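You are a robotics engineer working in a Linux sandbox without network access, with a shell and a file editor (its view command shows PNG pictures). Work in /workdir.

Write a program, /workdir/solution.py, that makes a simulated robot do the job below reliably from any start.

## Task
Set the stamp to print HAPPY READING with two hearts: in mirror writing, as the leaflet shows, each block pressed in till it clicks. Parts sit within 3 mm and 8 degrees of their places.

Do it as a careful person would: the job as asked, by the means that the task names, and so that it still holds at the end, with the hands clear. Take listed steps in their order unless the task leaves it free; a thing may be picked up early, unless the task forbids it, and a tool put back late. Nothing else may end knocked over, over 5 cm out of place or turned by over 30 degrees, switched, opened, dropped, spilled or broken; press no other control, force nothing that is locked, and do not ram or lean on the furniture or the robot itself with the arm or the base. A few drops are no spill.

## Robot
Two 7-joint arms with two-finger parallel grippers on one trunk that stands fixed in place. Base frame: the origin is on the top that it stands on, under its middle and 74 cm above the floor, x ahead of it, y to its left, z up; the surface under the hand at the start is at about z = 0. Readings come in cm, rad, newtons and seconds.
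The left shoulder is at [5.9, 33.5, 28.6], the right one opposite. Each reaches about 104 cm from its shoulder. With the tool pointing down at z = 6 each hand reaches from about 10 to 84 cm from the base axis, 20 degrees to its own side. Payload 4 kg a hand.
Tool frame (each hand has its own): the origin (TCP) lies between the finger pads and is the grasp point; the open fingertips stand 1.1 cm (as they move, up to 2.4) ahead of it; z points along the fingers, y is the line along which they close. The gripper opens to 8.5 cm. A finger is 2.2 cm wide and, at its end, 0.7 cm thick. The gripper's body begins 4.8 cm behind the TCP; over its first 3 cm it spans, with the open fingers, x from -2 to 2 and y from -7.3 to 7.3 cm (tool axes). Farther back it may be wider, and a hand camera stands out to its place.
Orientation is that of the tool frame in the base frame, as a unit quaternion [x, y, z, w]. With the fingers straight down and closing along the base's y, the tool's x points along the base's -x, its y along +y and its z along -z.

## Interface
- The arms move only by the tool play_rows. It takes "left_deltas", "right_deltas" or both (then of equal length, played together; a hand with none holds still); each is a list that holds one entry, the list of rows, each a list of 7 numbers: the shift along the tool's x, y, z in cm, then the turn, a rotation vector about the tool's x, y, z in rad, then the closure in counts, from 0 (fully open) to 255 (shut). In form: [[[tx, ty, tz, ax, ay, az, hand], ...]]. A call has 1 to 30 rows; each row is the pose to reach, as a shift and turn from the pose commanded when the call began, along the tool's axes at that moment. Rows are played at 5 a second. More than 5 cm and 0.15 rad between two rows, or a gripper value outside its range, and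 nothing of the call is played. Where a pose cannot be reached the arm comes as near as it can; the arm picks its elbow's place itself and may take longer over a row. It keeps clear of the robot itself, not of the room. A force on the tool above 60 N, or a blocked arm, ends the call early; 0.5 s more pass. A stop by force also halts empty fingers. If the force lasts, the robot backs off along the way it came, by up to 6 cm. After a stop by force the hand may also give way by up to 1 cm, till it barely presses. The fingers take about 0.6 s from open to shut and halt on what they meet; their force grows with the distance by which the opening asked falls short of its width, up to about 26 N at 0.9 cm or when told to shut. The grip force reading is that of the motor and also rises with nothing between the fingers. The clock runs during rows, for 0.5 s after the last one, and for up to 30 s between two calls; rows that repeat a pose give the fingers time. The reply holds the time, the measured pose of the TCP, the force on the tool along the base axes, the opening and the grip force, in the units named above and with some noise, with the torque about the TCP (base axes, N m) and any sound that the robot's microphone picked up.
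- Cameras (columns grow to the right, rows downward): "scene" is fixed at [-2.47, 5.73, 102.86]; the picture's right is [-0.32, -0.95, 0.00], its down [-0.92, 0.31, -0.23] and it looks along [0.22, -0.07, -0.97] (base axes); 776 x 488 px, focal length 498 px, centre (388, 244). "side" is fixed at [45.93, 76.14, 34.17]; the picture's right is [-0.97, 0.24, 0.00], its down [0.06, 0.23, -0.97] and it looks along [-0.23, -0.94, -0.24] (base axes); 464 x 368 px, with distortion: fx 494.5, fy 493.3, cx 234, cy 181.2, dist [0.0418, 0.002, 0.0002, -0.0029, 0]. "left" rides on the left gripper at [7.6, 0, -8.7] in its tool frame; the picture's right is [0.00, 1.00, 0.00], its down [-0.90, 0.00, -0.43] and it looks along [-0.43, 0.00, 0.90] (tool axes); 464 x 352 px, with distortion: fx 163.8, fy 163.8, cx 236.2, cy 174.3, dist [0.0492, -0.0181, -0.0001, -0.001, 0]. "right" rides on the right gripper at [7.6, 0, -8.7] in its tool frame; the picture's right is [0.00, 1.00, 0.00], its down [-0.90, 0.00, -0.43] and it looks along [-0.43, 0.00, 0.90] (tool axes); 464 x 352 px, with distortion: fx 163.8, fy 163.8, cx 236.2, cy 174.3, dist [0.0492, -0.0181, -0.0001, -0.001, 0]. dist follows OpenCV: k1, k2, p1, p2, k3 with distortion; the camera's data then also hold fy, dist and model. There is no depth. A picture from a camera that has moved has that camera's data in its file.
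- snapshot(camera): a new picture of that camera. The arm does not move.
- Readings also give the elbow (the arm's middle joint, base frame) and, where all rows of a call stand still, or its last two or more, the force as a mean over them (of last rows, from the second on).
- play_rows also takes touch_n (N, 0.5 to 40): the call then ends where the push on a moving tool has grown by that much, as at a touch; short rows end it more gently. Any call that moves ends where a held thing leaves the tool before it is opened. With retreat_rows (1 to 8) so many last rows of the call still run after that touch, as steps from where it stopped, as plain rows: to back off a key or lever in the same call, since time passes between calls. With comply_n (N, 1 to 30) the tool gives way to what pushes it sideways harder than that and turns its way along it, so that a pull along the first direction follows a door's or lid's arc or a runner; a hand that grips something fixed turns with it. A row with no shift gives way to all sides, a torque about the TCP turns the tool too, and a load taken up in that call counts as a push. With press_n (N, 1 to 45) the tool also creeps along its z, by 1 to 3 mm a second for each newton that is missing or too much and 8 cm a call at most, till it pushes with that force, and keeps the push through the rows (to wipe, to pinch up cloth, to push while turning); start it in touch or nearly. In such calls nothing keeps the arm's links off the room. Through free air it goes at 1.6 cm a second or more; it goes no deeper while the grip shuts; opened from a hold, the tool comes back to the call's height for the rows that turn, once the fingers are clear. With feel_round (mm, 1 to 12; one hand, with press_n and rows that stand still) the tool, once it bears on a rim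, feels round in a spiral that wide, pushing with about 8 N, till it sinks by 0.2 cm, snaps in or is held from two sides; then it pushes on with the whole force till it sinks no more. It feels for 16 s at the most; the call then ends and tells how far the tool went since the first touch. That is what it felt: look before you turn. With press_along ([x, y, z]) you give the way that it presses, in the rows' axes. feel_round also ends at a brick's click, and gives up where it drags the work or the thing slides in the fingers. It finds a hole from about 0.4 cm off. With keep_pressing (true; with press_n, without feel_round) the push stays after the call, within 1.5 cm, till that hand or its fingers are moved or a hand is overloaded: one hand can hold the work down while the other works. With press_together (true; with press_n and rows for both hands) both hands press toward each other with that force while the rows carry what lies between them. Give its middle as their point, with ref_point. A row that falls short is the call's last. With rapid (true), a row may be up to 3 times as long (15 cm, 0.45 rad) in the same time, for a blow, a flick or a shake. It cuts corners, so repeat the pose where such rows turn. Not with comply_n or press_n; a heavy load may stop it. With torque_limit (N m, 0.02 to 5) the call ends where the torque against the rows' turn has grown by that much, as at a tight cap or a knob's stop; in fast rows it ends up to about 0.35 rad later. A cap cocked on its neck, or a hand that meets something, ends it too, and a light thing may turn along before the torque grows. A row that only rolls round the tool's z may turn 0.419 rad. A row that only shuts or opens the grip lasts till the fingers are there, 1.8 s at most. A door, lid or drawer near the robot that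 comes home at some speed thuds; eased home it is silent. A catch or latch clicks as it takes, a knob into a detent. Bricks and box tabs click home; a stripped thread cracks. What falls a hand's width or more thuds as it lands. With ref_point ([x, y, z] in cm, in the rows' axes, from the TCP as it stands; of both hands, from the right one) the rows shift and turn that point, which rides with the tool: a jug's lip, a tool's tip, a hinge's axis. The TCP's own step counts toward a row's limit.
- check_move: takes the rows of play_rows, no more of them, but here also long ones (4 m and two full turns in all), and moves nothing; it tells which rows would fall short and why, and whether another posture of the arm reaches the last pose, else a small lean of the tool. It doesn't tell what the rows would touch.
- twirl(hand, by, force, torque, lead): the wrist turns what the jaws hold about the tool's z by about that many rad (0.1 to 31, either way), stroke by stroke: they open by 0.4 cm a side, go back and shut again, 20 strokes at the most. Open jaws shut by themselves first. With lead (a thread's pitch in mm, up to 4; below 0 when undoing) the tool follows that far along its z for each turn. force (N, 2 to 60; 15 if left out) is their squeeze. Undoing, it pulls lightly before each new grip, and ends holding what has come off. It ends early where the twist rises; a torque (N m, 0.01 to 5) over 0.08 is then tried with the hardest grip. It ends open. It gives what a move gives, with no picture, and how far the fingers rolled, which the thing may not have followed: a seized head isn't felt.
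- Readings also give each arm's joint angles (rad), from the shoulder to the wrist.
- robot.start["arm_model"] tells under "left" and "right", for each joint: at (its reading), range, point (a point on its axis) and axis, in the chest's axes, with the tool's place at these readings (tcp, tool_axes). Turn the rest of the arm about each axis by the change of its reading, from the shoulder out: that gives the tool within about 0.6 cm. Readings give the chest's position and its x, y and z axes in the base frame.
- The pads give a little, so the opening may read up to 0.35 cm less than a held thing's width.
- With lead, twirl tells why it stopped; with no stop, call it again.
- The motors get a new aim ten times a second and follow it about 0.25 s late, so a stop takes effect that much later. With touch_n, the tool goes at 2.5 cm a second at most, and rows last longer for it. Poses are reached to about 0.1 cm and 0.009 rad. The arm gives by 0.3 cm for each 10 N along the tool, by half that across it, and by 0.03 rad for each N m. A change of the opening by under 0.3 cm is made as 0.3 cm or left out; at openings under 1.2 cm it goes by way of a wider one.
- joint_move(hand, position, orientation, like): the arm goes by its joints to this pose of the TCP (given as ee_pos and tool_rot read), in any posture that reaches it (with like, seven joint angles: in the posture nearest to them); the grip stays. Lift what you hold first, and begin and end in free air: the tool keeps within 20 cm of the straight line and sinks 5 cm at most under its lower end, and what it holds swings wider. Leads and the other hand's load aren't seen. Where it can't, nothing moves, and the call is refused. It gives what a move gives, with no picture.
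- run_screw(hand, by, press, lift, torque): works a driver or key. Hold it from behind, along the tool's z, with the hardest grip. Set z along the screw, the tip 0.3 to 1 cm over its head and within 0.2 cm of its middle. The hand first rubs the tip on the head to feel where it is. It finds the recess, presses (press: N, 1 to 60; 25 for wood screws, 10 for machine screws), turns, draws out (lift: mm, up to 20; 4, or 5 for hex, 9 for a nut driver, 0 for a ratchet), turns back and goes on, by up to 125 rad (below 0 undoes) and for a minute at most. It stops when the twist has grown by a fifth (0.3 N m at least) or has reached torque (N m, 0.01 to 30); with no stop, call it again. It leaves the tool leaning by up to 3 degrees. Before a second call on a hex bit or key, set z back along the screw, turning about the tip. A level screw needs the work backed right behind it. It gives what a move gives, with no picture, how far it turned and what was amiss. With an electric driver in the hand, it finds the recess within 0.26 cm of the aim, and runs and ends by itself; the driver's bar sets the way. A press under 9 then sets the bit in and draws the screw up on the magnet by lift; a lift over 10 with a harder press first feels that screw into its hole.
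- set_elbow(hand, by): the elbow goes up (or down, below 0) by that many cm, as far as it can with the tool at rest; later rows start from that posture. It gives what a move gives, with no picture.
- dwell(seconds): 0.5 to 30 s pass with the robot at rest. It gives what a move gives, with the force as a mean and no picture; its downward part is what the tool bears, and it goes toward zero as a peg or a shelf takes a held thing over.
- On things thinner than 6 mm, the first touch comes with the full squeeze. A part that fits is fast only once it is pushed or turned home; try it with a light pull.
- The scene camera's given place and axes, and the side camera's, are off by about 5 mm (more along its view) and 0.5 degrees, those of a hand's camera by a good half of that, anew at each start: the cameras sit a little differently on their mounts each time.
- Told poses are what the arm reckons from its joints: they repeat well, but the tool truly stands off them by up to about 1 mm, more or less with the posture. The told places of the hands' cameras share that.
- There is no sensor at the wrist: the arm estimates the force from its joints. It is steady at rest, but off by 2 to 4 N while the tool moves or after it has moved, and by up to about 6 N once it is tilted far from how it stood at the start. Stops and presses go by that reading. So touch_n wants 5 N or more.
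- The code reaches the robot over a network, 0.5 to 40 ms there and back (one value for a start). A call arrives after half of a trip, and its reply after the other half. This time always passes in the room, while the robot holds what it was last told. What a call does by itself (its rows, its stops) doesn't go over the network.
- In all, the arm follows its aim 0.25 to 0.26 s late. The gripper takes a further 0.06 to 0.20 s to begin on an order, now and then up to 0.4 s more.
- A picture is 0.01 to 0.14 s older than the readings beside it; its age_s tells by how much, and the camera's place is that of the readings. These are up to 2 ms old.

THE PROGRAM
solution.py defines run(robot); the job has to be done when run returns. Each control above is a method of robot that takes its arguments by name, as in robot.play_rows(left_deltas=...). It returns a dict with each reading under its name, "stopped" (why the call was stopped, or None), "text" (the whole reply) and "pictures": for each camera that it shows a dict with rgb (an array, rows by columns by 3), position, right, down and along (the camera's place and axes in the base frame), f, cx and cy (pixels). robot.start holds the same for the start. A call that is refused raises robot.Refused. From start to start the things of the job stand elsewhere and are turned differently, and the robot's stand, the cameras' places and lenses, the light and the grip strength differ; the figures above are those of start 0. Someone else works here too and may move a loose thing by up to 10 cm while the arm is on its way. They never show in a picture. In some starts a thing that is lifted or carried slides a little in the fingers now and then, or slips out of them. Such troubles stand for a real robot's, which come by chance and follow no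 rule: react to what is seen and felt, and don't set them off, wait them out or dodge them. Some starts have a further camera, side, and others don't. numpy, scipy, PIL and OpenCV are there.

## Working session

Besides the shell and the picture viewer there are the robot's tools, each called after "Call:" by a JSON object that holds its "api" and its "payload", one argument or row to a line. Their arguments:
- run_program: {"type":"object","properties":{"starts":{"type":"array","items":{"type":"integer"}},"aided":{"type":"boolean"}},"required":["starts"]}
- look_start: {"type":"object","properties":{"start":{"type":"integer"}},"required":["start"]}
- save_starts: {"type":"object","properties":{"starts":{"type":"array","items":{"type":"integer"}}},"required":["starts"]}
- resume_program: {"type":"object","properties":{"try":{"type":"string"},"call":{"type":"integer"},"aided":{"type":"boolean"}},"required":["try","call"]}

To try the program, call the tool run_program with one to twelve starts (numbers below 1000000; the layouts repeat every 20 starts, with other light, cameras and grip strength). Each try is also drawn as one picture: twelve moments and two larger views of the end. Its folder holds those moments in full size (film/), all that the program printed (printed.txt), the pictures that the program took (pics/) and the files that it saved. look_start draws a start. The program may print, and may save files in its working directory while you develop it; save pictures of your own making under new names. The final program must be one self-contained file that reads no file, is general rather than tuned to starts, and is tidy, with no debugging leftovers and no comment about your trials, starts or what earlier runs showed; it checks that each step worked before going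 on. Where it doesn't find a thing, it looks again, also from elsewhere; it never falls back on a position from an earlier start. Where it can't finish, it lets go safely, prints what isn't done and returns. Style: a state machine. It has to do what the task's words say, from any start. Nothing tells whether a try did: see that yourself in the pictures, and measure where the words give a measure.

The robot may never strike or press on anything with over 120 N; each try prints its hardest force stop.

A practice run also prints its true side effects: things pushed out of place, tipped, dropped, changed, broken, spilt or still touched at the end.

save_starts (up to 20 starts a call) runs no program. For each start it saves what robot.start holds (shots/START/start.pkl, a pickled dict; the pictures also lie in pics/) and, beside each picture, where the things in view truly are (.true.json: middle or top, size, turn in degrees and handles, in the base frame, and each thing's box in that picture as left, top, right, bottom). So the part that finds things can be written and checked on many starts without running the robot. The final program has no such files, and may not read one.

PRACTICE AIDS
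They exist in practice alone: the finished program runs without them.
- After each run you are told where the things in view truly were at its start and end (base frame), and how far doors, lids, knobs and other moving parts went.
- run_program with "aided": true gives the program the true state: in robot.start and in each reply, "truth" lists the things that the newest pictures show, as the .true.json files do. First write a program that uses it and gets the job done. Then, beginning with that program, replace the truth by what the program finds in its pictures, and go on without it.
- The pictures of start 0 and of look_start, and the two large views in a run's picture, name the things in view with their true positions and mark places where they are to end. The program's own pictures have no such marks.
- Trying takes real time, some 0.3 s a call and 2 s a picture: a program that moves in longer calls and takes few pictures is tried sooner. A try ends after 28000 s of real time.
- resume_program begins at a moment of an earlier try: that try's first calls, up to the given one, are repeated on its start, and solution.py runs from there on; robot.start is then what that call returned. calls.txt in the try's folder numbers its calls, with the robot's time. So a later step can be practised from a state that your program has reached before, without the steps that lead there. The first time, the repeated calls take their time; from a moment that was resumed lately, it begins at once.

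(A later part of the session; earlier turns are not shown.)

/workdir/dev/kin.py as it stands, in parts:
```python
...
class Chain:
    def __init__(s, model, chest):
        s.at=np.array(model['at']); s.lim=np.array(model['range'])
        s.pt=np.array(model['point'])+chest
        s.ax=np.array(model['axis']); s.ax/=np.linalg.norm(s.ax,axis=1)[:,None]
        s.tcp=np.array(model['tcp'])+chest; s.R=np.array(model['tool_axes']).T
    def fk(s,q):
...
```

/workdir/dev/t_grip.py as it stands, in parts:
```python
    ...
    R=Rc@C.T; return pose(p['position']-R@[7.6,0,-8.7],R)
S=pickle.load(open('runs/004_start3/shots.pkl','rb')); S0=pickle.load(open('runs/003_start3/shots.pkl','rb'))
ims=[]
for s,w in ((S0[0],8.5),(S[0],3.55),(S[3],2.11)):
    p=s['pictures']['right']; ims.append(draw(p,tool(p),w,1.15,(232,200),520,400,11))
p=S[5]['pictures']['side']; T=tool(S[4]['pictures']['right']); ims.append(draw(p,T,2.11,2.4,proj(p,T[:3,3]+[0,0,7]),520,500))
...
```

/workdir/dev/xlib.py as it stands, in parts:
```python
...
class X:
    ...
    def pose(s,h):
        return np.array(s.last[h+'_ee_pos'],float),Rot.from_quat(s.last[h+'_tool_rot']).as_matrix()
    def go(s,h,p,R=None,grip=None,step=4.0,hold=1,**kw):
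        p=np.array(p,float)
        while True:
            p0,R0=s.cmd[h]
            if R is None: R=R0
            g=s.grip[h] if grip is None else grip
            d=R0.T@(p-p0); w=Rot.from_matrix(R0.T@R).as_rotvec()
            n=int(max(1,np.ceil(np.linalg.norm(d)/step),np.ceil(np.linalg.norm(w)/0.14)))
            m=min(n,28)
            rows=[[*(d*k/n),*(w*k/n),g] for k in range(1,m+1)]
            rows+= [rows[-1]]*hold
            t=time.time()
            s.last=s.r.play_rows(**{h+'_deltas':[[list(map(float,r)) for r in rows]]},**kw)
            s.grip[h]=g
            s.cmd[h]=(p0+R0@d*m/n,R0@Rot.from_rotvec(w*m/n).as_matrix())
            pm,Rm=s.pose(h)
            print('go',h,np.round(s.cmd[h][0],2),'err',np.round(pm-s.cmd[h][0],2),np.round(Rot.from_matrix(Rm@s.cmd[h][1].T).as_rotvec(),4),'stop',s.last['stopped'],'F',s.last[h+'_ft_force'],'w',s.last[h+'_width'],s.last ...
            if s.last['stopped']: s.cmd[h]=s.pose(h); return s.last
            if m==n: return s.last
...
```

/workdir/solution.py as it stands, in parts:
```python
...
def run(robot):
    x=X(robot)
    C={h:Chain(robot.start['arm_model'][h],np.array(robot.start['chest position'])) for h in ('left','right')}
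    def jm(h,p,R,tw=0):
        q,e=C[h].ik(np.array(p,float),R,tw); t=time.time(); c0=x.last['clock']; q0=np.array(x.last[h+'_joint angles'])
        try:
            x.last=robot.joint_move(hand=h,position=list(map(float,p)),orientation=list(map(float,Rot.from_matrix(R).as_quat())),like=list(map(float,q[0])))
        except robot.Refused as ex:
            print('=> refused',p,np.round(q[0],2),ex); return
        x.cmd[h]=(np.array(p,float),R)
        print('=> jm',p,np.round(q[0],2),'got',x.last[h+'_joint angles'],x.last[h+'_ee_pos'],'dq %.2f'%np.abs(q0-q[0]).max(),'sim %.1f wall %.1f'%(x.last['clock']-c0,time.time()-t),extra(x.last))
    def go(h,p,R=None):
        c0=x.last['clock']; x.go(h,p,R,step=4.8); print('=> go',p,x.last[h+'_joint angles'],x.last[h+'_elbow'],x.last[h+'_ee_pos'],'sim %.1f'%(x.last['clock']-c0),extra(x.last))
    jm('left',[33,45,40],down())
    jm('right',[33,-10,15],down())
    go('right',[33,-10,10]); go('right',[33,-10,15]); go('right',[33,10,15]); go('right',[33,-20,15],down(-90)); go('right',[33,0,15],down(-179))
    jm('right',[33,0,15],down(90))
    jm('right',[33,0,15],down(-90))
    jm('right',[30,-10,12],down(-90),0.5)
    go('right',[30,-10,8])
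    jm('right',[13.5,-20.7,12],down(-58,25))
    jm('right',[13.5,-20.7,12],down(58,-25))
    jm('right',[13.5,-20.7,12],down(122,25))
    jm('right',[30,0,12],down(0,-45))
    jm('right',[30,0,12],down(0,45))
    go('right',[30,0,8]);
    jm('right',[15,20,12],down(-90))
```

```bash
cd /workdir; mkdir -p src; cat > src/10_head.py <<'EOF'
"""Set the greeting stamp to print HAPPY READING with two hearts.

The hands' cameras find and read the blocks. In the leaflet's order each block is
picked, stood upright first where need be, set in its socket and pressed till it clicks.
Lengths are in cm; a pose is a 4 x 4 matrix in the base frame.
"""
import functools
import itertools
from collections import namedtuple

import cv2
import numpy as np
from scipy.optimize import least_squares
from scipy.spatial.transform import Rotation

# The kit. A block's frame lies in its middle: z out of its face, y to the top of its glyph.
# The mount's frame lies in the middle of its top, with the axes of a block that is set in it.
TEXT = "*HAPPY*READING"                  # in the leaflet's order; * is a heart
BLOCK = np.array([2.1, 2.3, 2.5])
PEG = np.array([1.3, 1.6, 0.8])
BODY_MIDDLE = np.array([0.0, 0.0, PEG[2] / 2])
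MOUNT = np.array([18.4, 10.4, 2.6])
SOCKET = np.array([1.37, 1.67])
SOCKETS = np.array([[(3 - k) * 2.25, y, 0.0] for y in (2.5, -2.5) for k in range(7)])
SEAT_HEIGHT = BLOCK[2] / 2 - PEG[2]
MAT = np.array([76.0, 33.0, 0.8])
MOUNT_TOP = MAT[2] + MOUNT[2]

X, Y, Z = np.eye(3)
TOOL_DOWN = np.diag([-1.0, 1.0, -1.0])
FULLY_OPEN = 8.5
EOF
cat > src/20_geometry.py <<'EOF'


# ---------------------------------------------------------------- geometry

Box = namedtuple("Box", "pose half rounding", defaults=[0.0])


def spin(axis, angle):
    """Rotation matrices about a unit axis."""
    cross = np.cross(np.eye(3), axis)
    angle = np.asarray(angle, float)[..., None, None]
    return np.eye(3) + np.sin(angle) * cross + (1 - np.cos(angle)) * (cross @ cross)


def frame(position=(0, 0, 0), rotation=np.eye(3)):
    position = np.asarray(position, float)
    pose = np.zeros(np.broadcast_shapes(position.shape[:-1], rotation.shape[:-2]) + (4, 4))
    pose[..., :3, :3], pose[..., :3, 3], pose[..., 3, 3] = rotation, position, 1
    return pose


def level(x, y, z, yaw):
    return frame((x, y, z), spin(Z, yaw))


def inverse(pose):
    return np.linalg.inv(pose)


def place(pose, points):
    """Points of a frame, or of many frames, in the parent's axes."""
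    return points @ np.swapaxes(pose[..., :3, :3], -1, -2) + pose[..., None, :3, 3]


def shifted(pose, shift):
    return frame(shift) @ pose


def nudged(pose, step):
    """The pose after a shift and a turn about its own origin, both in the parent's axes."""
    step = np.asarray(step, float)
    turn = Rotation.from_rotvec(step[..., 3:]).as_matrix()
    return frame(pose[..., :3, 3] + step[..., :3], turn @ pose[..., :3, :3])


def difference(start, end):
    """The shift and turn from one pose to another, in the axes of the first."""
    step = inverse(start) @ end
    return np.concatenate([step[..., :3, 3], Rotation.from_matrix(step[..., :3, :3]).as_rotvec()], -1)


def length(vectors):
    return np.linalg.norm(vectors, axis=-1)


def apart(first, second):
    return length(first[..., :3, 3] - second[..., :3, 3])


def yaw_of(pose):
    return np.arctan2(pose[..., 1, 0], pose[..., 0, 0])


def wrapped(angle, period=2 * np.pi):
    return (angle + period / 2) % period - period / 2


def straight(start, end, step=4.5, turn=0.14):
    """Poses on the straight way between two, without the first."""
    shift, rotation = np.split(difference(start, end), 2)
    count = int(max(1, np.ceil(length(shift) / step), np.ceil(length(rotation) / turn)))
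    share = np.arange(1, count + 1)[:, None] / count
    return start @ frame(share * shift, Rotation.from_rotvec(share * rotation).as_matrix())


def span_box(low, high, pose=np.eye(4), rounding=0.0):
    low, high = np.minimum(low, high), np.maximum(low, high)
    return Box(pose @ frame((low + high) / 2), (high - low) / 2, rounding)


def rod(start, end, radius):
    start, end = np.asarray(start, float), np.asarray(end, float)
    turn = Rotation.align_vectors([end - start], [Z])[0].as_matrix()
    return Box(frame((start + end) / 2, turn), Z * length(end - start) / 2, radius)


def moved_boxes(pose, boxes, rounding=0.0):
    return [Box(pose @ box.pose, box.half, box.rounding + rounding) for box in boxes]


def box_skin(box, spacing):
    """Points all over the surface of a box."""
    axes = [np.linspace(-half, half, int(np.ceil(2 * half / spacing)) + 1) for half in box.half]
    points = np.array(list(itertools.product(*axes)))
    return place(box.pose, points[np.isclose(np.abs(points), box.half).any(1)])


def gap(points, boxes, most=5.0):
    """The distance of each point from the nearest box, below zero inside of one."""
    flat = points.reshape(-1, 3)
    result = np.full(len(flat), most)
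    for box in boxes:
        reach = np.abs(box.pose[:3, :3]) @ box.half + box.rounding + most
        near = np.flatnonzero(np.abs(flat[:, 2] - box.pose[2, 3]) < reach[2])
        for axis in (1, 0):
            near = near[np.abs(flat[near, axis] - box.pose[axis, 3]) < reach[axis]]
        out = np.abs((flat[near] - box.pose[:3, 3]) @ box.pose[:3, :3]) - box.half
        distance = length(np.maximum(out, 0)) + np.minimum(out.max(1), 0) - box.rounding
        result[near] = np.minimum(result[near], distance)
    return result.reshape(points.shape[:-1])


def hidden(eye, points, boxes):
    """Whether a box stands between the eye and each point."""
    result = np.zeros(points.shape[:-1], bool)
    for box in boxes:
        origin = (eye - box.pose[:3, 3]) @ box.pose[:3, :3]
        rays = (points - eye) @ box.pose[:3, :3] + 1e-9
        half = box.half + box.rounding
        first, second = (-half - origin) / rays, (half - origin) / rays
        enter, leave = np.minimum(first, second).max(-1), np.maximum(first, second).min(-1)
        result |= (enter < leave) & (enter < 1) & (leave > 0)
    return result


BODY = span_box(-BLOCK / 2 + Z * PEG[2], BLOCK / 2)
BLOCK_BOXES = [BODY, Box(frame(Z * (PEG[2] - BLOCK[2]) / 2), PEG / 2)]
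BLOCK_CORNERS = np.vstack([box_skin(box, 9) for box in BLOCK_BOXES])
BLOCK_SKIN = np.vstack([box_skin(box, 1.2) for box in BLOCK_BOXES])
MOUNT_BOX = Box(frame(-Z * MOUNT[2] / 2), MOUNT / 2)
EOF
cat > src/30_arm.py <<'EOF'


# ---------------------------------------------------------------- the robot's shape and reach

TRUNK = [rod((0, 0, -5), (0, 0, 5), 5.2), span_box((-11, -2.8, 8.2), (7.4, 2.8, 10.9)),
         rod((0.3, 0, 11), (-20, 0, 80), 2.0)]
HOUSINGS = [span_box((5.5, -2, -12.3), (9.8, 2, -7.8)), span_box((-6.2, -2, -12.5), (-3, 2, -7.5)),
            span_box((-3.8, -4.2, -15), (3.8, 4.2, -7.2)), span_box((0, -4.6, -18.5), (8, 4.6, -15))]
TWISTS = (0.0, 0.5, -0.5, 1.0, -1.0)     # of the upper arm; at 0 the elbow stands highest


def fingertip(opening):
    """How far the fingertips stand ahead of the TCP; the fingers swing on links of 5.75 cm."""
    return np.sqrt(5.75 ** 2 - (opening / 2 - 0.55) ** 2) - 3.32


def finger_boxes(opening):
    tip, inner = fingertip(opening), opening / 2
    links = [(1.1, 0.72, -1.0, 0.0), (1.1, 1.15, -2.2, -1.0), (1.35, 1.7, -3.6, -2.2),
             (1.35, 3.0, -5.4, -3.6), (2.0, 1.4, -9.5, -4.6), (1.4, min(4.0, 7.3 - inner), -11.0, -5.4)]
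    return [span_box((-width, side * inner, tip + back), (width, side * (inner + thickness), tip + front))
            for width, thickness, back, front in links for side in (1, -1)]


@functools.lru_cache
def gripper_skin(opening):
    boxes = finger_boxes(opening) + HOUSINGS
    return np.vstack([box_skin(box, 0.56 if k < 4 else 1.4 if k < 8 else 2.3) for k, box in enumerate(boxes)])


class Arm:
    """The kinematics of one arm, for many postures at once."""

    def __init__(self, model, chest):
        self.at, self.limits = np.array(model["at"]), np.array(model["range"])
        self.points = np.array(model["point"]) + chest
        self.axes = np.array(model["axis"]) / length(model["axis"])[:, None]
        self.tool = frame(np.array(model["tcp"]) + chest, np.array(model["tool_axes"]).T)
        self.shoulder = np.append(self.points[0, :2], self.points[1, 2])
        self.upper, self.fore = length(self.points[[3, 5]] - self.points[[1, 3]])
        self.wrist = length(self.points[5] - self.tool[:3, 3])
        self.pedestal = [rod(self.shoulder * [1, 1, 0], self.shoulder - 13 * Z, 4.8),
                         rod(self.shoulder - 6 * Z, self.shoulder, 6.5)]

    def forward(self, joints):
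        """The tool's poses, and a point on each joint's axis and its direction."""
        rotation, shift, points, axes = np.eye(3)[None].repeat(len(joints), 0), 0, [], []
        for k in range(7):
            points.append(rotation @ self.points[k] + shift)
            axes.append(rotation @ self.axes[k])
            rotation = rotation @ spin(self.axes[k], joints[:, k] - self.at[k])
            shift = points[-1] - rotation @ self.points[k]
        return frame(shift, rotation) @ self.tool, np.stack(points, 1), np.stack(axes, 1)

    def solve(self, poses, twist):
        """The joints that reach each pose with this twist of the upper arm, and how far they miss it."""
        target, pointing = poses[:, :3, 3], poses[:, :3, 2]
        wrist = target - self.wrist * pointing - self.shoulder
        out = length(wrist[:, :2])
        span = np.clip(length(wrist), 20, self.upper + self.fore - 0.5)
        joints = np.zeros((len(poses), 7))
        joints[:, 0] = np.arctan2(wrist[:, 1], wrist[:, 0]) * np.sign(self.axes[0, 2])
        joints[:, 3] = np.arccos((span ** 2 - self.upper ** 2 - self.fore ** 2) / (2 * self.upper * self.fore))
        joints[:, 1] = np.arctan2(out, wrist[:, 2]) - np.arcsin(self.fore * np.sin(joints[:, 3]) / span)
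        lean = np.arctan2((pointing[:, :2] * wrist[:, :2]).sum(1) / out, -pointing[:, 2])
        joints[:, 5] = np.pi - lean - joints[:, 1] - joints[:, 3]
        free = [0, 1, 3, 4, 5]
        for turn in range(15):
            joints[:, 2] = twist * min(1, turn / 4)
            tool, points, axes = self.forward(joints)
            error = np.hstack([target - tool[:, :3, 3], 30 * (pointing - tool[:, :3, 2])])
            rates = np.concatenate([np.cross(axes, tool[:, None, :3, 3] - points),
                                    30 * np.cross(axes, tool[:, None, :3, 2])], 2)[:, free]
            step = np.linalg.solve(rates @ rates.swapaxes(1, 2) + 2 * np.eye(5), rates @ error[..., None])[..., 0]
            joints[:, free] += step / np.maximum(1, 2 * np.abs(step).max(1, keepdims=True))
        tool, _, axes = self.forward(joints)
        joints[:, 6] = np.arctan2((np.cross(tool[:, :3, 0], poses[:, :3, 0]) * axes[:, 6]).sum(1),
                                  (tool[:, :3, 0] * poses[:, :3, 0]).sum(1))
        return joints, length(error)

    def follow(self, joints, poses):
        """The postures that rows through these poses lead to: the joints move as little as they can."""
        postures = []
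        for pose in poses:
            for _ in range(3):
                tool, points, axes = (part[0] for part in self.forward(joints[None]))
                error = (difference(tool, pose).reshape(2, 3) @ tool[:3, :3].T * [[1], [30]]).ravel()
                rates = np.hstack([np.cross(axes, tool[:3, 3] - points), 30 * axes])
                joints = joints + rates @ np.linalg.solve(rates.T @ rates + 0.5 * np.eye(6), error)
            postures.append(joints)
        return np.array(postures)

    def slack(self, joints):
        """How far the nearest joint is from its end."""
        return np.minimum(joints - self.limits[:, 0], self.limits[:, 1] - joints).min(-1)

    def link_gap(self, joints, boxes):
        """How far the links stay from the boxes, and the wrist from the arm's own pedestal."""
        tool, points, _ = self.forward(joints)
        flange = tool[:, :3, 3] - 14 * tool[:, :3, 2]
        share = np.linspace(0, 1, 7)[:, None]
        links = [start[:, None] + share * (end - start)[:, None] for start, end in
                 ((points[:, 2], points[:, 3]), (points[:, 3], points[:, 5]), (points[:, 5], flange))]
        return np.min([gap(links[0], boxes, 14).min(1) - 6.0, gap(links[1], boxes, 14).min(1) - 5.5,
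                       gap(links[2], boxes + self.pedestal, 14).min(1) - 4.8], 0)

    def boxes(self, joints):
        """The room that the arm takes in one posture."""
        tool, points, _ = (part[0] for part in self.forward(joints[None]))
        return self.pedestal + [rod(points[1], points[3], 6.0), rod(points[3], points[5], 5.5),
                                rod(points[5], tool[:3, 3] - 12 * tool[:3, 2], 5.0),
                                span_box((-6, -7, -18), (10, 7, 2), tool)]
EOF
cat > src/60_hand.py <<'EOF'


# ---------------------------------------------------------------- moving

class Mishap(Exception):
    """A step did not go as planned."""


class Hand:
    """One arm with its gripper and camera: plans its ways and moves along them."""

    def __init__(self, name, robot, cell):
        self.name, self.robot, self.cell = name, robot, cell
        self.arm = Arm(robot.start["arm_model"][name], np.array(robot.start["chest position"]))
        self.other = None
        self.aim = self.pose             # the pose last commanded
        self.opening = FULLY_OPEN        # the opening last commanded
        self.load = None                 # the pose of the held block in the tool's frame
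        self.correction = None           # from the camera's told pose to its true one

    def reading(self, name):
        return np.array(self.cell.readings[f"{self.name}_{name}"], float)

    @property
    def pose(self):
        return frame(self.reading("ee_pos"), Rotation.from_quat(self.reading("tool_rot")).as_matrix())

    @property
    def joints(self):
        return self.reading("joint angles")

    @property
    def push(self):
        return self.reading("ft_force")[2]

    def structure(self):
        """What the whole arm has to stay well clear of."""
        return TRUNK + self.cell.surroundings() + self.other.arm.boxes(self.other.joints)

    def skin(self, opening=None):
        if self.load is None:
            return gripper_skin(round(self.opening if opening is None else opening, 1))
        return np.vstack([gripper_skin(round(float(self.reading("width")), 1)), place(self.load, BLOCK_SKIN)])

    def room(self, poses, skin, things):
        """The clearance of the gripper at each pose: from the things, and less a margin from the structure."""
        points = place(poses, skin)
        return np.minimum(gap(points, things, 1.5), gap(points, self.structure() + self.arm.pedestal, 2.5) - 1).min(-1)

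    def postures(self, sequences):
        """For each sequence of nearby poses, the best posture at its first and a cost, infinite if there is none."""
        count, steps = sequences.shape[:2]
        twist = np.repeat(TWISTS, count * steps)
        joints, miss = self.arm.solve(np.tile(sequences.reshape(-1, 4, 4), (len(TWISTS), 1, 1)), twist)
        slack, room = self.arm.slack(joints), self.arm.link_gap(joints, self.structure() + [TABLE])
        cost = (np.abs(twist) + 6 * np.maximum(0, 0.25 - slack) + 0.4 * np.maximum(0, 4 - room)
                + 4 * np.maximum(0, 0.55 - joints[:, 3]) + 5 * np.maximum(0, 0.3 - np.abs(joints[:, 5])))
        cost[(miss > 0.3) | (slack < 0.04) | (room < 1) | (joints[:, 3] < 0.3)] = np.inf
        joints = joints.reshape(len(TWISTS), count, steps, 7)
        cost = cost.reshape(len(TWISTS), count, steps).max(2)
        cost[np.ptp(joints, axis=2).max(-1) > 0.9] = np.inf
        best = cost.argmin(0), np.arange(count)
        return joints[best][:, 0], cost[best]

    def rows(self, poses):
        closure = float(np.clip(255 * (1 - self.opening / FULLY_OPEN), 0, 255))
        return {f"{self.name}_deltas": [[[*map(float, row), closure] for row in difference(self.aim, poses)]]}

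    def play(self, poses, pressing=False, **options):
        """Go through the poses. Unless it is pressing, the hand has to arrive."""
        for first in range(0, len(poses), 30):
            batch = poses[first:first + 30]
            reply = self.cell.note(self.robot.play_rows(**self.rows(batch), **options))
            self.aim = batch[-1]
            shift, turn = np.split(difference(self.aim, self.pose), 2)
            if reply["stopped"] or not pressing and (length(shift) > 0.45 or length(turn) > 0.05):
                self.aim = self.pose
                raise Mishap(f"the {self.name} hand did not arrive: {reply['stopped'] or 'it fell short'}")

    def move(self, *poses, step=4.5, pressing=False):
        way = [straight(start, end, step) for start, end in zip((self.aim,) + poses, poses)]
        self.play(np.concatenate(way), pressing)

    def set_opening(self, opening):
        self.opening = opening
        self.play(self.aim[None].repeat(2, 0), pressing=True)

    def can_reach(self, *poses):
        return "every row is in reach" in self.robot.check_move(**self.rows(np.array(poses)))["text"]

    def sweep(self, start, end):
        """Postures on the joints' straight way, about a row apart."""
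        fine = start + np.linspace(0, 1, 60)[:, None] * (end - start)
        poses = self.arm.forward(fine)[0]
        steps = difference(poses[:-1], poses[1:])
        rows = np.cumsum(np.r_[0, np.maximum(length(steps[:, :3]) / 4.2, length(steps[:, 3:]) / 0.135) + 1e-6])
        share = np.interp(np.linspace(0, rows[-1], int(rows[-1]) + 2), rows, np.linspace(0, 1, 60))
        return start + share[:, None] * (end - start)

    def find_way(self, goal, posture, skin):
        """A free way to the goal: how far to rise at either end, and the postures to pass between them."""
        things = self.cell.things()
        ends = np.array([self.aim, goal])
        needed = min(0.7, self.room(ends, skin, things).min() - 0.05)
        for detour, rise in itertools.product((False, True), (0, 2, 5, 9, 15)):
            tops = shifted(ends, Z * np.minimum(rise, np.maximum(0, 12 + rise - ends[:, 2, 3]))[:, None])
            climbs = [straight(end, top, 2.0) for end, top in zip(ends, tops)]
            climbed = [self.arm.follow(joints, climb) for joints, climb in zip((self.joints, posture), climbs)]
            stations = [climbed[0][-1], climbed[1][-1]]
            if detour:
                middle = (stations[0] + stations[1]) / 2
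                front = np.sign(self.arm.axes[0, 2]) * np.sign(-self.arm.shoulder[1]) * 0.5
                stations.insert(1, np.array([front, 0.15, 0, 1.9, 0, 1.1, middle[6]]))
            joints = np.vstack([self.sweep(*pair) for pair in zip(stations, stations[1:])])
            poses = np.concatenate([self.arm.forward(joints)[0]] + climbs)
            if self.posture_is_fine(np.vstack([joints] + climbed), 0.0) and self.room(poses, skin, things).min() > needed:
                return tops, stations
        raise Mishap(f"the {self.name} hand has no free way")

    def posture_is_fine(self, joints, slack):
        room = self.arm.link_gap(joints, self.structure() + [TABLE])
        return self.arm.slack(joints).min() > slack and room.min() > 0.5

    def travel(self, goal, posture, opening=None, then=()):
        """Go to the goal through free air, in a posture that also suits the poses to follow."""
        tops, stations = self.find_way(goal, posture, self.skin(opening))
        joints = np.vstack([self.sweep(*pair)[1:] for pair in zip(stations, stations[1:])])
        corners = np.concatenate([[self.aim, tops[0]], self.arm.forward(joints[:-1])[0], [tops[1], goal]])
        way = np.concatenate([straight(start, end, 4.8, 0.148) for start, end in zip(corners, corners[1:])
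                              if np.abs(difference(start, end)).max() > 1e-6] + [[goal]])
        foreseen = self.arm.follow(self.joints, np.concatenate([way, np.reshape(then, (-1, 4, 4))]))
        if opening is not None:
            self.opening = opening
        slack = min(0.08, self.arm.slack(self.joints) - 0.01)
        if (self.posture_is_fine(foreseen, slack) and np.abs(foreseen[len(way) - 1] - posture)[1:6].max() < 0.9
                and np.abs(np.diff(foreseen, axis=0)).max(initial=0) < 0.5):
            self.play(way)
            return
        self.move(tops[0])
        for joints in stations[1:]:
            self.swing(joints)
        self.move(goal)

    def swing(self, joints):
        """Go to a posture by the joints."""
        pose = self.arm.forward(joints[None])[0][0]
        try:
            reply = self.cell.note(self.robot.joint_move(
                hand=self.name, position=pose[:3, 3].tolist(), like=joints.tolist(),
                orientation=Rotation.from_matrix(pose[:3, :3]).as_quat().tolist()))
        except self.robot.Refused as refusal:
            raise Mishap(f"the {self.name} arm cannot swing there: {refusal}") from None
        self.aim = self.pose if reply["stopped"] else pose
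        if reply["stopped"]:
            raise Mishap(f"the {self.name} arm was stopped: {reply['stopped']}")

    def effort(self, postures):
        """Roughly the seconds that it takes to get to each posture."""
        return (np.abs(postures - self.joints) * [2.5, 2.5, 1, 2, 1.5, 1.5, 1.4]).max(-1)

    def park(self):
        """Wait high above the arm's own side, out of the other's way."""
        spot = self.arm.shoulder + [27, 6 * np.sign(self.arm.shoulder[1]), 13]
        if length(self.pose[:3, 3] - spot) < 3:
            return
        poses = frame(spot, spin(Z, np.radians(np.arange(0, 360, 20))) @ TOOL_DOWN)
        postures, cost = self.postures(poses[:, None])
        best = np.argmin(cost + self.effort(postures) + 0.3 * np.abs(postures[:, 6]))
        self.travel(poses[best], postures[best])

    def viewpoints(self, point, height, earlier=()):
        """Poses from which the camera sees the point from about this height, the best first, with costs."""
        options = list(itertools.product(np.radians(np.arange(0, 360, 30)), np.radians([0, 25, -25, 45]), (7.0, 3.0)))
        yaw, tilt, ahead = np.array(options).T
        rotations = spin(Z, yaw) @ TOOL_DOWN @ spin(Y, tilt)
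        poses = frame(point, rotations) @ frame(-np.c_[ahead, 0 * ahead, 0 * ahead + height + CAMERA_SPOT[2]])
        postures, cost = self.postures(poses[:, None])
        cost += 2.5 * np.abs(tilt) + 0.1 * (7 - ahead) + 0.3 * self.effort(postures)
        cost[self.room(poses, self.skin(FULLY_OPEN), self.cell.things()) < 0.8] = np.inf
        eyes = place(poses, CAMERA_SPOT[None])[:, 0]
        cost[hidden(point, eyes, moved_boxes(np.eye(4), TRUNK + self.arm.pedestal + self.other.arm.pedestal, -0.3))] = np.inf
        for eye in earlier:
            cost += 4 * np.exp(-(length(eyes - eye) / (0.45 * height)) ** 2)
        return [(cost[k], poses[k], postures[k]) for k in np.argsort(cost) if np.isfinite(cost[k])]
EOF
cat > dev/build.py <<'EOF'
import sys,glob
parts=sys.argv[1:] or sorted(glob.glob('/workdir/src/*.py'))
open('/workdir/solution.py','w').write(''.join(open(p).read() for p in parts))
EOF
cat > dev/collect.py <<'EOF'

import pickle, time
CAMERA_SPOT = np.array([7.6, 0, -8.7])
TABLE = span_box((-200, -200, -50), (200, 200, 0))
BOARDS={0:(34,-5.5),1:(34,-15.5)}
class Cell:
    def __init__(s, robot):
        s.readings=dict(robot.start); s.tr=robot.start['truth']
        p=robot.start['pictures']['scene']
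        xs,ys=np.meshgrid(np.arange(0,60,.25),np.arange(-70,55,.25),indexing='ij')
        c=(np.stack([xs,ys,xs*0+.8],-1)-p['position'])@np.array([p['right'],p['down'],p['along']]).T
        im=cv2.remap(p['rgb'],np.float32(c[...,0]/c[...,2]*p['f']+p['cx']),np.float32(c[...,1]/c[...,2]*p['f']+p['cy']),cv2.INTER_LINEAR).astype(np.float32)
        b=np.float32(im[...,2]>1.35*im[...,0]+5)
        k=np.full((148,320),-2,np.float32); k[8:-8,8:-8]=1
        r=cv2.filter2D(b,-1,k,borderType=cv2.BORDER_CONSTANT); i=np.unravel_index(r.argmax(),r.shape)
        s.mat=level(xs[i],ys[i],0,-np.pi/2); print('mat',xs[i],ys[i])
    def note(s,r): s.readings.update(r); return r
    def surroundings(s):
        lean=s.mat@frame((0,MAT[1]/2+.5,0),spin(X,np.radians(-32)))
        return [span_box((-45,0,0),(45,30,33),lean),span_box((58,-150,0),(90,150,200),s.mat)]
    def things(s):
        out=[TABLE,span_box(-MAT/2*[1,1,0],MAT/2*[1,1,2],s.mat)]
        for o in s.tr:
            if o['name'] in('stamp block','stamp mount'): out.append(Box(level(*o['centre'],np.radians(o['yaw'])),np.array(o['size'])/2))
        return out
def run(robot):
    cell=Cell(robot); H={n:Hand(n,robot,cell) for n in ('left','right')}
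    H['left'].other=H['right']; H['right'].other=H['left']
    shots=[]
    def snap(h,tag):
        r=robot.snapshot(camera=h.name); shots.append(dict(cam=h.name,tag=tag,pictures=r['pictures'],truth=r['truth'],pose=h.pose,width=float(h.reading('width')),joints=h.joints))
    def look(h,pt,height,tag,earlier=()):
        t=time.time(); v=h.viewpoints(np.array(pt,float),height,earlier); t1=time.time()-t; c0=cell.readings['clock']
        for c,pose,q in v[:3]:
            try: h.travel(pose,q,FULLY_OPEN)
            except Mishap as e: print('  mishap',tag,e,np.round(pose[:3,3],1)); continue
            snap(h,tag); print(h.name,tag,np.round(pt,1),'cost %.1f plan %.1f wall %.1f sim %.1f'%(c,t1,time.time()-t,cell.readings['clock']-c0),np.round(h.joints-q,1)); return place(pose,CAMERA_SPOT[None])[0]
        print('NO VIEW',h.name,tag,pt)
    blocks=[o for o in cell.tr if o['name']=='stamp block']; m=cell.tr[0]
    for h in H.values(): h.park()
    r=robot.snapshot(camera='scene'); shots.append(dict(cam='scene',tag='parked',pictures=r['pictures'],truth=r['truth']))
    if sum(o['name']=='stamp block' for o in r['truth'])>len(blocks): cell.tr=r['truth']; blocks=[o for o in cell.tr if o['name']=='stamp block']
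    best={}
    for i,o in enumerate(blocks):
        c={n:(h.viewpoints(np.array(o['centre']),14)+[(99,)])[0][0]+0.02*abs(o['centre'][1]-h.arm.shoulder[1]) for n,h in H.items()}
        best[i]=min(c,key=c.get)
    for h in H.values():
        side=np.sign(h.arm.shoulder[1])
        for k in range(3):
            yaws=np.radians(np.arange(0,360,15.)); 
            poses=frame([*m['centre'][:2],9.5],spin(Z,yaws)@TOOL_DOWN)@frame([-2.5,0,0])
            q,c=h.postures(poses[:,None])
            if k==0: want=np.sign(h.joints[6])*np.array([1.7,0,-1.7])
            b=np.argmin(c+3*np.abs(q[:,6]-want[k]))
            try: h.travel(poses[b],q[b],FULLY_OPEN); snap(h,'calib')
            except Mishap as e: print('calib',e)
        for dx,dy in ((2,9),(2,27),(-19,28),(-21,11)):
            look(h,cell.mat[:3,3]+[dx,side*dy,1.5],24,'survey')
        todo=[i for i in best if best[i]==h.name]
        while todo:
            i=min(todo,key=lambda i:length(np.array(blocks[i]['centre'])-h.pose[:3,3])); todo.remove(i)
            eyes=[]
            for k in range(3 if blocks[i]['tilt'] else 1):
                e=look(h,blocks[i]['centre'],15,f'b{i}',eyes)
                if e is not None: eyes.append(e)
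        try: h.park()
        except Mishap as e: print('park',e)
    pickle.dump(shots,open('shots.pkl','wb'))
EOF
python3 dev/build.py src/10_head.py src/20_geometry.py src/30_arm.py src/60_hand.py dev/collect.py
```

```text
(no output)
```

Call:
{"api": "run_program", "payload": {
  "starts": [0,10],
  "aided": true
}}

```text
start 0: the program ran to its end; ended at 109 s after 71 calls; force stops 0; side effects: none; picture: runs/008_start0/film.png
truly, at the start (base frame, cm): stamp mount middle [29.5, -5.5, 2.1], turned -90.0 degrees; stamp block middle [43.3, -13.9, 2.1], turned 131.0 degrees; stamp block middle [39.0, -9.7, 2.1], turned 79.0 degrees; stamp block middle [18.6, 26.2, 2.1], turned -44.0 degrees; stamp block middle [37.9, 15.7, 2.1], turned 1.0 degrees; stamp block middle [18.3, -18.9, 2.1], turned 101.0 degrees; stamp block middle [30.7, 13.2, 2.1], turned -12.0 degrees; stamp block middle [28.3, 23.9, 2.1], turned -72.0 degrees; stamp block middle [7.9, -13.5, 1.3], turned -81.0 degrees; stamp block middle [14.3, 3.2, 1.3], turned 40.0 degrees; stamp block middle [8.1, 3.3, 1.3], turned 166.0 degrees; stamp block middle [38.8, 3.1, 2.1], turned 39.0 degrees; stamp block middle [37.9, -23.6, 2.1], turned 77.0 degrees; stamp block middle [15.6, -39.4, 1.1], turned 1.0 degrees; stamp block middle [19.3, -10.0, 2.1], turned -29.0 degrees; greeting stamp leaflet middle [61.5, -4.1, 13.3], turned -91.0 degrees
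truly, at the end (base frame, cm): stamp mount middle [29.5, -5.5, 2.1], turned -90.0 degrees; stamp block middle [43.3, -13.9, 2.1], turned 131.0 degrees; stamp block middle [39.0, -9.7, 2.1], turned 79.0 degrees; stamp block middle [18.6, 26.2, 2.1], turned -44.0 degrees; stamp block middle [37.9, 15.7, 2.1], turned 1.0 degrees; stamp block middle [18.3, -18.9, 2.1], turned 101.0 degrees; stamp block middle [30.7, 13.2, 2.1], turned -12.0 degrees; stamp block middle [28.3, 23.9, 2.1], turned -72.0 degrees; stamp block middle [7.9, -13.5, 1.3], turned -81.0 degrees; stamp block middle [14.3, 3.2, 1.3], turned 40.0 degrees; stamp block middle [8.1, 3.3, 1.3], turned 166.0 degrees; stamp block middle [38.8, 3.1, 2.1], turned 39.0 degrees; stamp block middle [37.9, -23.6, 2.1], turned 77.0 degrees; stamp block middle [15.6, -39.4, 1.1], turned 1.0 degrees; stamp block middle [19.3, -10.0, 2.1], turned -29.0 degrees
mat 35.5 -3.5
left survey [37.5  5.5  1.5] cost 0.3 plan 0.0 wall 1.4 sim 1.4 [ 0.2  0.   0.3  0.  -0.1  0.   0.1]
left survey [37.5 23.5  1.5] cost 0.4 plan 0.1 wall 1.6 sim 1.6 [ 0.4  0.   0.5  0.  -0.1  0.   0.2]
left survey [16.5 24.5  1.5] cost 1.5 plan 0.0 wall 2.1 sim 2.5 [ 0.4 -0.   0.4  0.   0.   0.  -0. ]
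left survey [14.5  7.5  1.5] cost 0.2 plan 0.0 wall 2.1 sim 2.4 [ 0.1  0.   0.1  0.  -0.   0.   0. ]
left b9 [8.1 3.3 1.3] cost 1.8 plan 0.1 wall 6.1 sim 8.3 [-0.5  0.1 -0.6 -0.   0.6  0.1 -0.6]
left b8 [14.3  3.2  1.3] cost 0.3 plan 0.1 wall 1.3 sim 1.2 [-0.5  0.1 -0.7 -0.   0.6  0.1 -0.6]
left b5 [30.7 13.2  2.1] cost 0.3 plan 0.0 wall 2.1 sim 2.4 [-0.3  0.  -0.4 -0.   0.4  0.  -0.4]
left b3 [37.9 15.7  2.1] cost 0.2 plan 0.0 wall 1.4 sim 1.6 [-0.2  0.  -0.3 -0.   0.2  0.  -0.2]
left b6 [28.3 23.9  2.1] cost 0.8 plan 0.0 wall 2.0 sim 2.4 [-0.5  0.1 -0.6 -0.   0.5  0.1 -0.5]
left b10 [38.8  3.1  2.1] cost 0.6 plan 0.0 wall 1.7 sim 1.8 [-0.3  0.  -0.4 -0.   0.4  0.  -0.3]
left b7 [  7.9 -13.5   1.3] cost 0.8 plan 0.0 wall 2.1 sim 2.5 [-0.4  0.1 -0.6 -0.   0.6  0.1 -0.5]
right survey [ 37.5 -12.5   1.5] cost 0.4 plan 0.0 wall 1.5 sim 1.4 [ 0.4  0.   0.6  0.  -0.3  0.   0.3]
right survey [ 37.5 -30.5   1.5] cost 0.7 plan 0.0 wall 1.8 sim 1.8 [ 0.6  0.   0.7  0.  -0.2  0.   0.2]
right survey [ 16.5 -31.5   1.5] cost 2.2 plan 0.0 wall 2.5 sim 3.4 [ 0.4  0.   0.4  0.  -0.1 -0.   0.1]
right survey [ 14.5 -14.5   1.5] cost 1.0 plan 0.1 wall 3.6 sim 5.6 [-0.2  0.  -0.2 -0.   0.  -0.  -0. ]
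right b13 [ 19.3 -10.    2.1] cost 0.2 plan 0.0 wall 1.5 sim 1.6 [-0.  0. -0. -0.  0.  0. -0.]
right b4 [ 18.3 -18.9   2.1] cost 1.1 plan 0.0 wall 1.5 sim 1.6 [-0.2  0.  -0.2 -0.   0.2  0.  -0.2]
right b1 [39.  -9.7  2.1] cost 0.3 plan 0.0 wall 2.1 sim 2.4 [ 0.1  0.   0.1 -0.  -0.1  0.   0.1]
right b0 [ 43.3 -13.9   2.1] cost 0.1 plan 0.0 wall 1.3 sim 1.1 [ 0.1  0.   0.1  0.  -0.1  0.   0.1]
right b11 [ 37.9 -23.6   2.1] cost 0.2 plan 0.1 wall 1.5 sim 1.6 [ 0.1 -0.   0.1  0.  -0.1  0.   0.1]
right b12 [ 15.6 -39.4   1.1] cost 2.2 plan 0.1 wall 3.6 sim 4.2 [-0.  0. -0. -0.  0.  0. -0.]
right b12 [ 15.6 -39.4   1.1] cost 5.3 plan 0.1 wall 2.2 sim 2.6 [-0.1  0.  -0.1 -0.   0.   0.1 -0.1]
right b12 [ 15.6 -39.4   1.1] cost 5.5 plan 0.0 wall 7.6 sim 10.5 [ 0.  0.  0. -0. -0.  0.  0.]
right b2 [18.6 26.2  2.1] cost 1.4 plan 0.1 wall 3.7 sim 5.0 [-0.3  0.1 -0.6 -0.   0.6  0.1 -0.4]

start 10: the program ran to its end; ended at 104 s after 71 calls; force stops 0; side effects: none; picture: runs/008_start10/film.png
truly, at the start (base frame, cm): stamp mount middle [36.0, -5.0, 2.1], turned -75.0 degrees; stamp block middle [41.1, 18.7, 2.1], turned 136.0 degrees; stamp block middle [27.5, -17.9, 2.1], turned -105.0 degrees; stamp block middle [25.4, 25.7, 2.1], turned -80.0 degrees; stamp block middle [31.3, 11.1, 2.1], turned 115.0 degrees; stamp block middle [13.2, -12.0, 1.3], turned 81.0 degrees; stamp block middle [41.6, 24.0, 2.1], turned -28.0 degrees; stamp block middle [14.1, 11.9, 1.3], turned -15.0 degrees; stamp block middle [16.2, -0.3, 1.3], turned -71.0 degrees; stamp block middle [20.2, 11.1, 2.1], turned -28.0 degrees; stamp block middle [11.4, 38.6, 1.1], turned 169.0 degrees; stamp block middle [37.0, 22.4, 2.1], turned -101.0 degrees; stamp block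 middle [34.0, 17.8, 2.1], turned 64.0 degrees; stamp block middle [28.8, -28.3, 2.1], turned -110.0 degrees; stamp block middle [14.3, 4.8, 1.3], turned -1.0 degrees; greeting stamp leaflet middle [61.5, 6.4, 13.3], turned -89.0 degrees
truly, at the end (base frame, cm): stamp mount middle [36.0, -5.0, 2.1], turned -75.0 degrees; stamp block middle [41.1, 18.7, 2.1], turned 136.0 degrees; stamp block middle [27.5, -17.9, 2.1], turned -105.0 degrees; stamp block middle [25.4, 25.7, 2.1], turned -80.0 degrees; stamp block middle [31.3, 11.1, 2.1], turned 115.0 degrees; stamp block middle [13.2, -12.0, 1.3], turned 81.0 degrees; stamp block middle [41.6, 24.0, 2.1], turned -28.0 degrees; stamp block middle [14.1, 11.9, 1.3], turned -15.0 degrees; stamp block middle [16.2, -0.3, 1.3], turned -71.0 degrees; stamp block middle [20.2, 11.1, 2.1], turned -28.0 degrees; stamp block middle [11.4, 38.6, 1.1], turned 169.0 degrees; stamp block middle [37.0, 22.4, 2.1], turned -101.0 degrees; stamp block middle [34.0, 17.8, 2.1], turned 64.0 degrees; stamp block middle [28.8, -28.3, 2.1], turned -110.0 degrees; stamp block middle [14.3, 4.8, 1.3], turned -1.0 degrees
mat 34.0 5.25
left survey [36.  14.2  1.5] cost 0.4 plan 0.0 wall 2.0 sim 2.3 [-0.6  0.1 -0.9 -0.   0.4  0.1 -0.4]
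left survey [36.  32.2  1.5] cost 0.3 plan 0.1 wall 1.7 sim 1.8 [-0.6  0.1 -0.7 -0.   0.2  0.  -0.3]
left survey [15.  33.2  1.5] cost 2.1 plan 0.0 wall 1.8 sim 2.1 [-0.3  0.1 -0.4 -0.   0.2  0.  -0.3]
left survey [13.  16.2  1.5] cost 2.1 plan 0.0 wall 5.9 sim 8.4 [-0.1  0.  -0.1 -0.   0.  -0.  -0. ]
left b8 [20.2 11.1  2.1] cost 0.2 plan 0.0 wall 1.5 sim 1.7 [ 0.1 -0.   0.1  0.  -0.1 -0.   0.1]
left b3 [31.3 11.1  2.1] cost 0.2 plan 0.0 wall 1.4 sim 1.4 [ 0.1 -0.   0.1  0.  -0.1  0.   0.1]
left b11 [34.  17.8  2.1] cost 0.2 plan 0.0 wall 1.4 sim 1.3 [ 0.1 -0.   0.1  0.  -0.1  0.   0.1]
left b0 [41.1 18.7  2.1] cost 0.2 plan 0.0 wall 1.6 sim 1.6 [ 0.1  0.   0.2  0.  -0.2  0.   0.2]
left b5 [41.6 24.   2.1] cost 0.2 plan 0.0 wall 1.3 sim 1.3 [ 0.1  0.   0.2  0.  -0.2  0.   0.2]
left b10 [37.  22.4  2.1] cost 0.1 plan 0.0 wall 1.3 sim 1.2 [ 0.1  0.   0.2  0.  -0.2  0.   0.2]
left b2 [25.4 25.7  2.1] cost 0.7 plan 0.0 wall 1.6 sim 1.7 [-0.1  0.  -0.1 -0.   0.1 -0.  -0.1]
left b6 [14.1 11.9  1.3] cost 1.1 plan 0.0 wall 1.8 sim 2.1 [-0.2  0.  -0.2 -0.   0.2  0.  -0.2]
left b4 [ 13.2 -12.    1.3] cost 0.4 plan 0.1 wall 2.2 sim 2.6 [-0.   0.  -0.1  0.   0.1 -0.  -0. ]
left b9 [11.4 38.6  1.1] cost 3.6 plan 0.1 wall 7.3 sim 10.0 [-0. -0. -0. -0.  0.  0. -0.]
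left b9 [11.4 38.6  1.1] cost 4.4 plan 0.0 wall 2.7 sim 3.3 [ 0.1 -0.   0.1  0.  -0.1 -0.   0.1]
left b9 [11.4 38.6  1.1] cost 6.0 plan 0.0 wall 3.7 sim 4.9 [-0.2  0.1 -0.3 -0.   0.1  0.2 -0.2]
right survey [36.  -3.8  1.5] cost 0.2 plan 0.0 wall 1.4 sim 1.4 [ 0.5  0.   0.6  0.  -0.3  0.   0.3]
right survey [ 36.  -21.8   1.5] cost 0.6 plan 0.0 wall 1.7 sim 1.7 [ 0.7  0.1  0.9  0.  -0.3  0.   0.3]
right survey [ 15.  -22.8   1.5] cost 1.5 plan 0.1 wall 4.6 sim 6.3 [-0.  0. -0. -0. -0.  0.  0.]
right survey [13.  -5.8  1.5] cost 0.3 plan 0.0 wall 1.7 sim 1.8 [-0.2  0.  -0.2 -0.   0.1  0.  -0.1]
right b13 [14.3  4.8  1.3] cost 0.3 plan 0.0 wall 1.9 sim 2.1 [-0.1  0.  -0.1 -0.   0.1  0.  -0.1]
right b7 [16.2 -0.3  1.3] cost 0.6 plan 0.1 wall 1.7 sim 1.6 [ 0.1 -0.   0.1  0.  -0.1  0.   0.1]
right b1 [ 27.5 -17.9   2.1] cost 0.4 plan 0.0 wall 1.9 sim 2.2 [ 0.1 -0.   0.1  0.  -0.1  0.   0.1]
right b12 [ 28.8 -28.3   2.1] cost 0.7 plan 0.1 wall 1.5 sim 1.7 [ 0.2 -0.   0.2  0.  -0.2  0.   0.2]
```

```bash
cd /workdir; d=$(ls -d runs/*start0|tail -1); cut -c1-200 $d/printed.txt | head -40
```

```text
mat 35.5 -3.5
left survey [37.5  5.5  1.5] cost 0.3 plan 0.0 wall 1.4 sim 1.4 [ 0.2  0.   0.3  0.  -0.1  0.   0.1]
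left survey [37.5 23.5  1.5] cost 0.4 plan 0.1 wall 1.6 sim 1.6 [ 0.4  0.   0.5  0.  -0.1  0.   0.2]
left survey [16.5 24.5  1.5] cost 1.5 plan 0.0 wall 2.1 sim 2.5 [ 0.4 -0.   0.4  0.   0.   0.  -0. ]
left survey [14.5  7.5  1.5] cost 0.2 plan 0.0 wall 2.1 sim 2.4 [ 0.1  0.   0.1  0.  -0.   0.   0. ]
left b9 [8.1 3.3 1.3] cost 1.8 plan 0.1 wall 6.1 sim 8.3 [-0.5  0.1 -0.6 -0.   0.6  0.1 -0.6]
left b8 [14.3  3.2  1.3] cost 0.3 plan 0.1 wall 1.3 sim 1.2 [-0.5  0.1 -0.7 -0.   0.6  0.1 -0.6]
left b5 [30.7 13.2  2.1] cost 0.3 plan 0.0 wall 2.1 sim 2.4 [-0.3  0.  -0.4 -0.   0.4  0.  -0.4]
left b3 [37.9 15.7  2.1] cost 0.2 plan 0.0 wall 1.4 sim 1.6 [-0.2  0.  -0.3 -0.   0.2  0.  -0.2]
left b6 [28.3 23.9  2.1] cost 0.8 plan 0.0 wall 2.0 sim 2.4 [-0.5  0.1 -0.6 -0.   0.5  0.1 -0.5]
left b10 [38.8  3.1  2.1] cost 0.6 plan 0.0 wall 1.7 sim 1.8 [-0.3  0.  -0.4 -0.   0.4  0.  -0.3]
left b7 [  7.9 -13.5   1.3] cost 0.8 plan 0.0 wall 2.1 sim 2.5 [-0.4  0.1 -0.6 -0.   0.6  0.1 -0.5]
right survey [ 37.5 -12.5   1.5] cost 0.4 plan 0.0 wall 1.5 sim 1.4 [ 0.4  0.   0.6  0.  -0.3  0.   0.3]
right survey [ 37.5 -30.5   1.5] cost 0.7 plan 0.0 wall 1.8 sim 1.8 [ 0.6  0.   0.7  0.  -0.2  0.   0.2]
right survey [ 16.5 -31.5   1.5] cost 2.2 plan 0.0 wall 2.5 sim 3.4 [ 0.4  0.   0.4  0.  -0.1 -0.   0.1]
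right survey [ 14.5 -14.5   1.5] cost 1.0 plan 0.1 wall 3.6 sim 5.6 [-0.2  0.  -0.2 -0.   0.  -0.  -0. ]
right b13 [ 19.3 -10.    2.1] cost 0.2 plan 0.0 wall 1.5 sim 1.6 [-0.  0. -0. -0.  0.  0. -0.]
right b4 [ 18.3 -18.9   2.1] cost 1.1 plan 0.0 wall 1.5 sim 1.6 [-0.2  0.  -0.2 -0.   0.2  0.  -0.2]
right b1 [39.  -9.7  2.1] cost 0.3 plan 0.0 wall 2.1 sim 2.4 [ 0.1  0.   0.1 -0.  -0.1  0.   0.1]
right b0 [ 43.3 -13.9   2.1] cost 0.1 plan 0.0 wall 1.3 sim 1.1 [ 0.1  0.   0.1  0.  -0.1  0.   0.1]
right b11 [ 37.9 -23.6   2.1] cost 0.2 plan 0.1 wall 1.5 sim 1.6 [ 0.1 -0.   0.1  0.  -0.1  0.   0.1]
right b12 [ 15.6 -39.4   1.1] cost 2.2 plan 0.1 wall 3.6 sim 4.2 [-0.  0. -0. -0.  0.  0. -0.]
right b12 [ 15.6 -39.4   1.1] cost 5.3 plan 0.1 wall 2.2 sim 2.6 [-0.1  0.  -0.1 -0.   0.   0.1 -0.1]
right b12 [ 15.6 -39.4   1.1] cost 5.5 plan 0.0 wall 7.6 sim 10.5 [ 0.  0.  0. -0. -0.  0.  0.]
right b2 [18.6 26.2  2.1] cost 1.4 plan 0.1 wall 3.7 sim 5.0 [-0.3  0.1 -0.6 -0.   0.6  0.1 -0.4]
```

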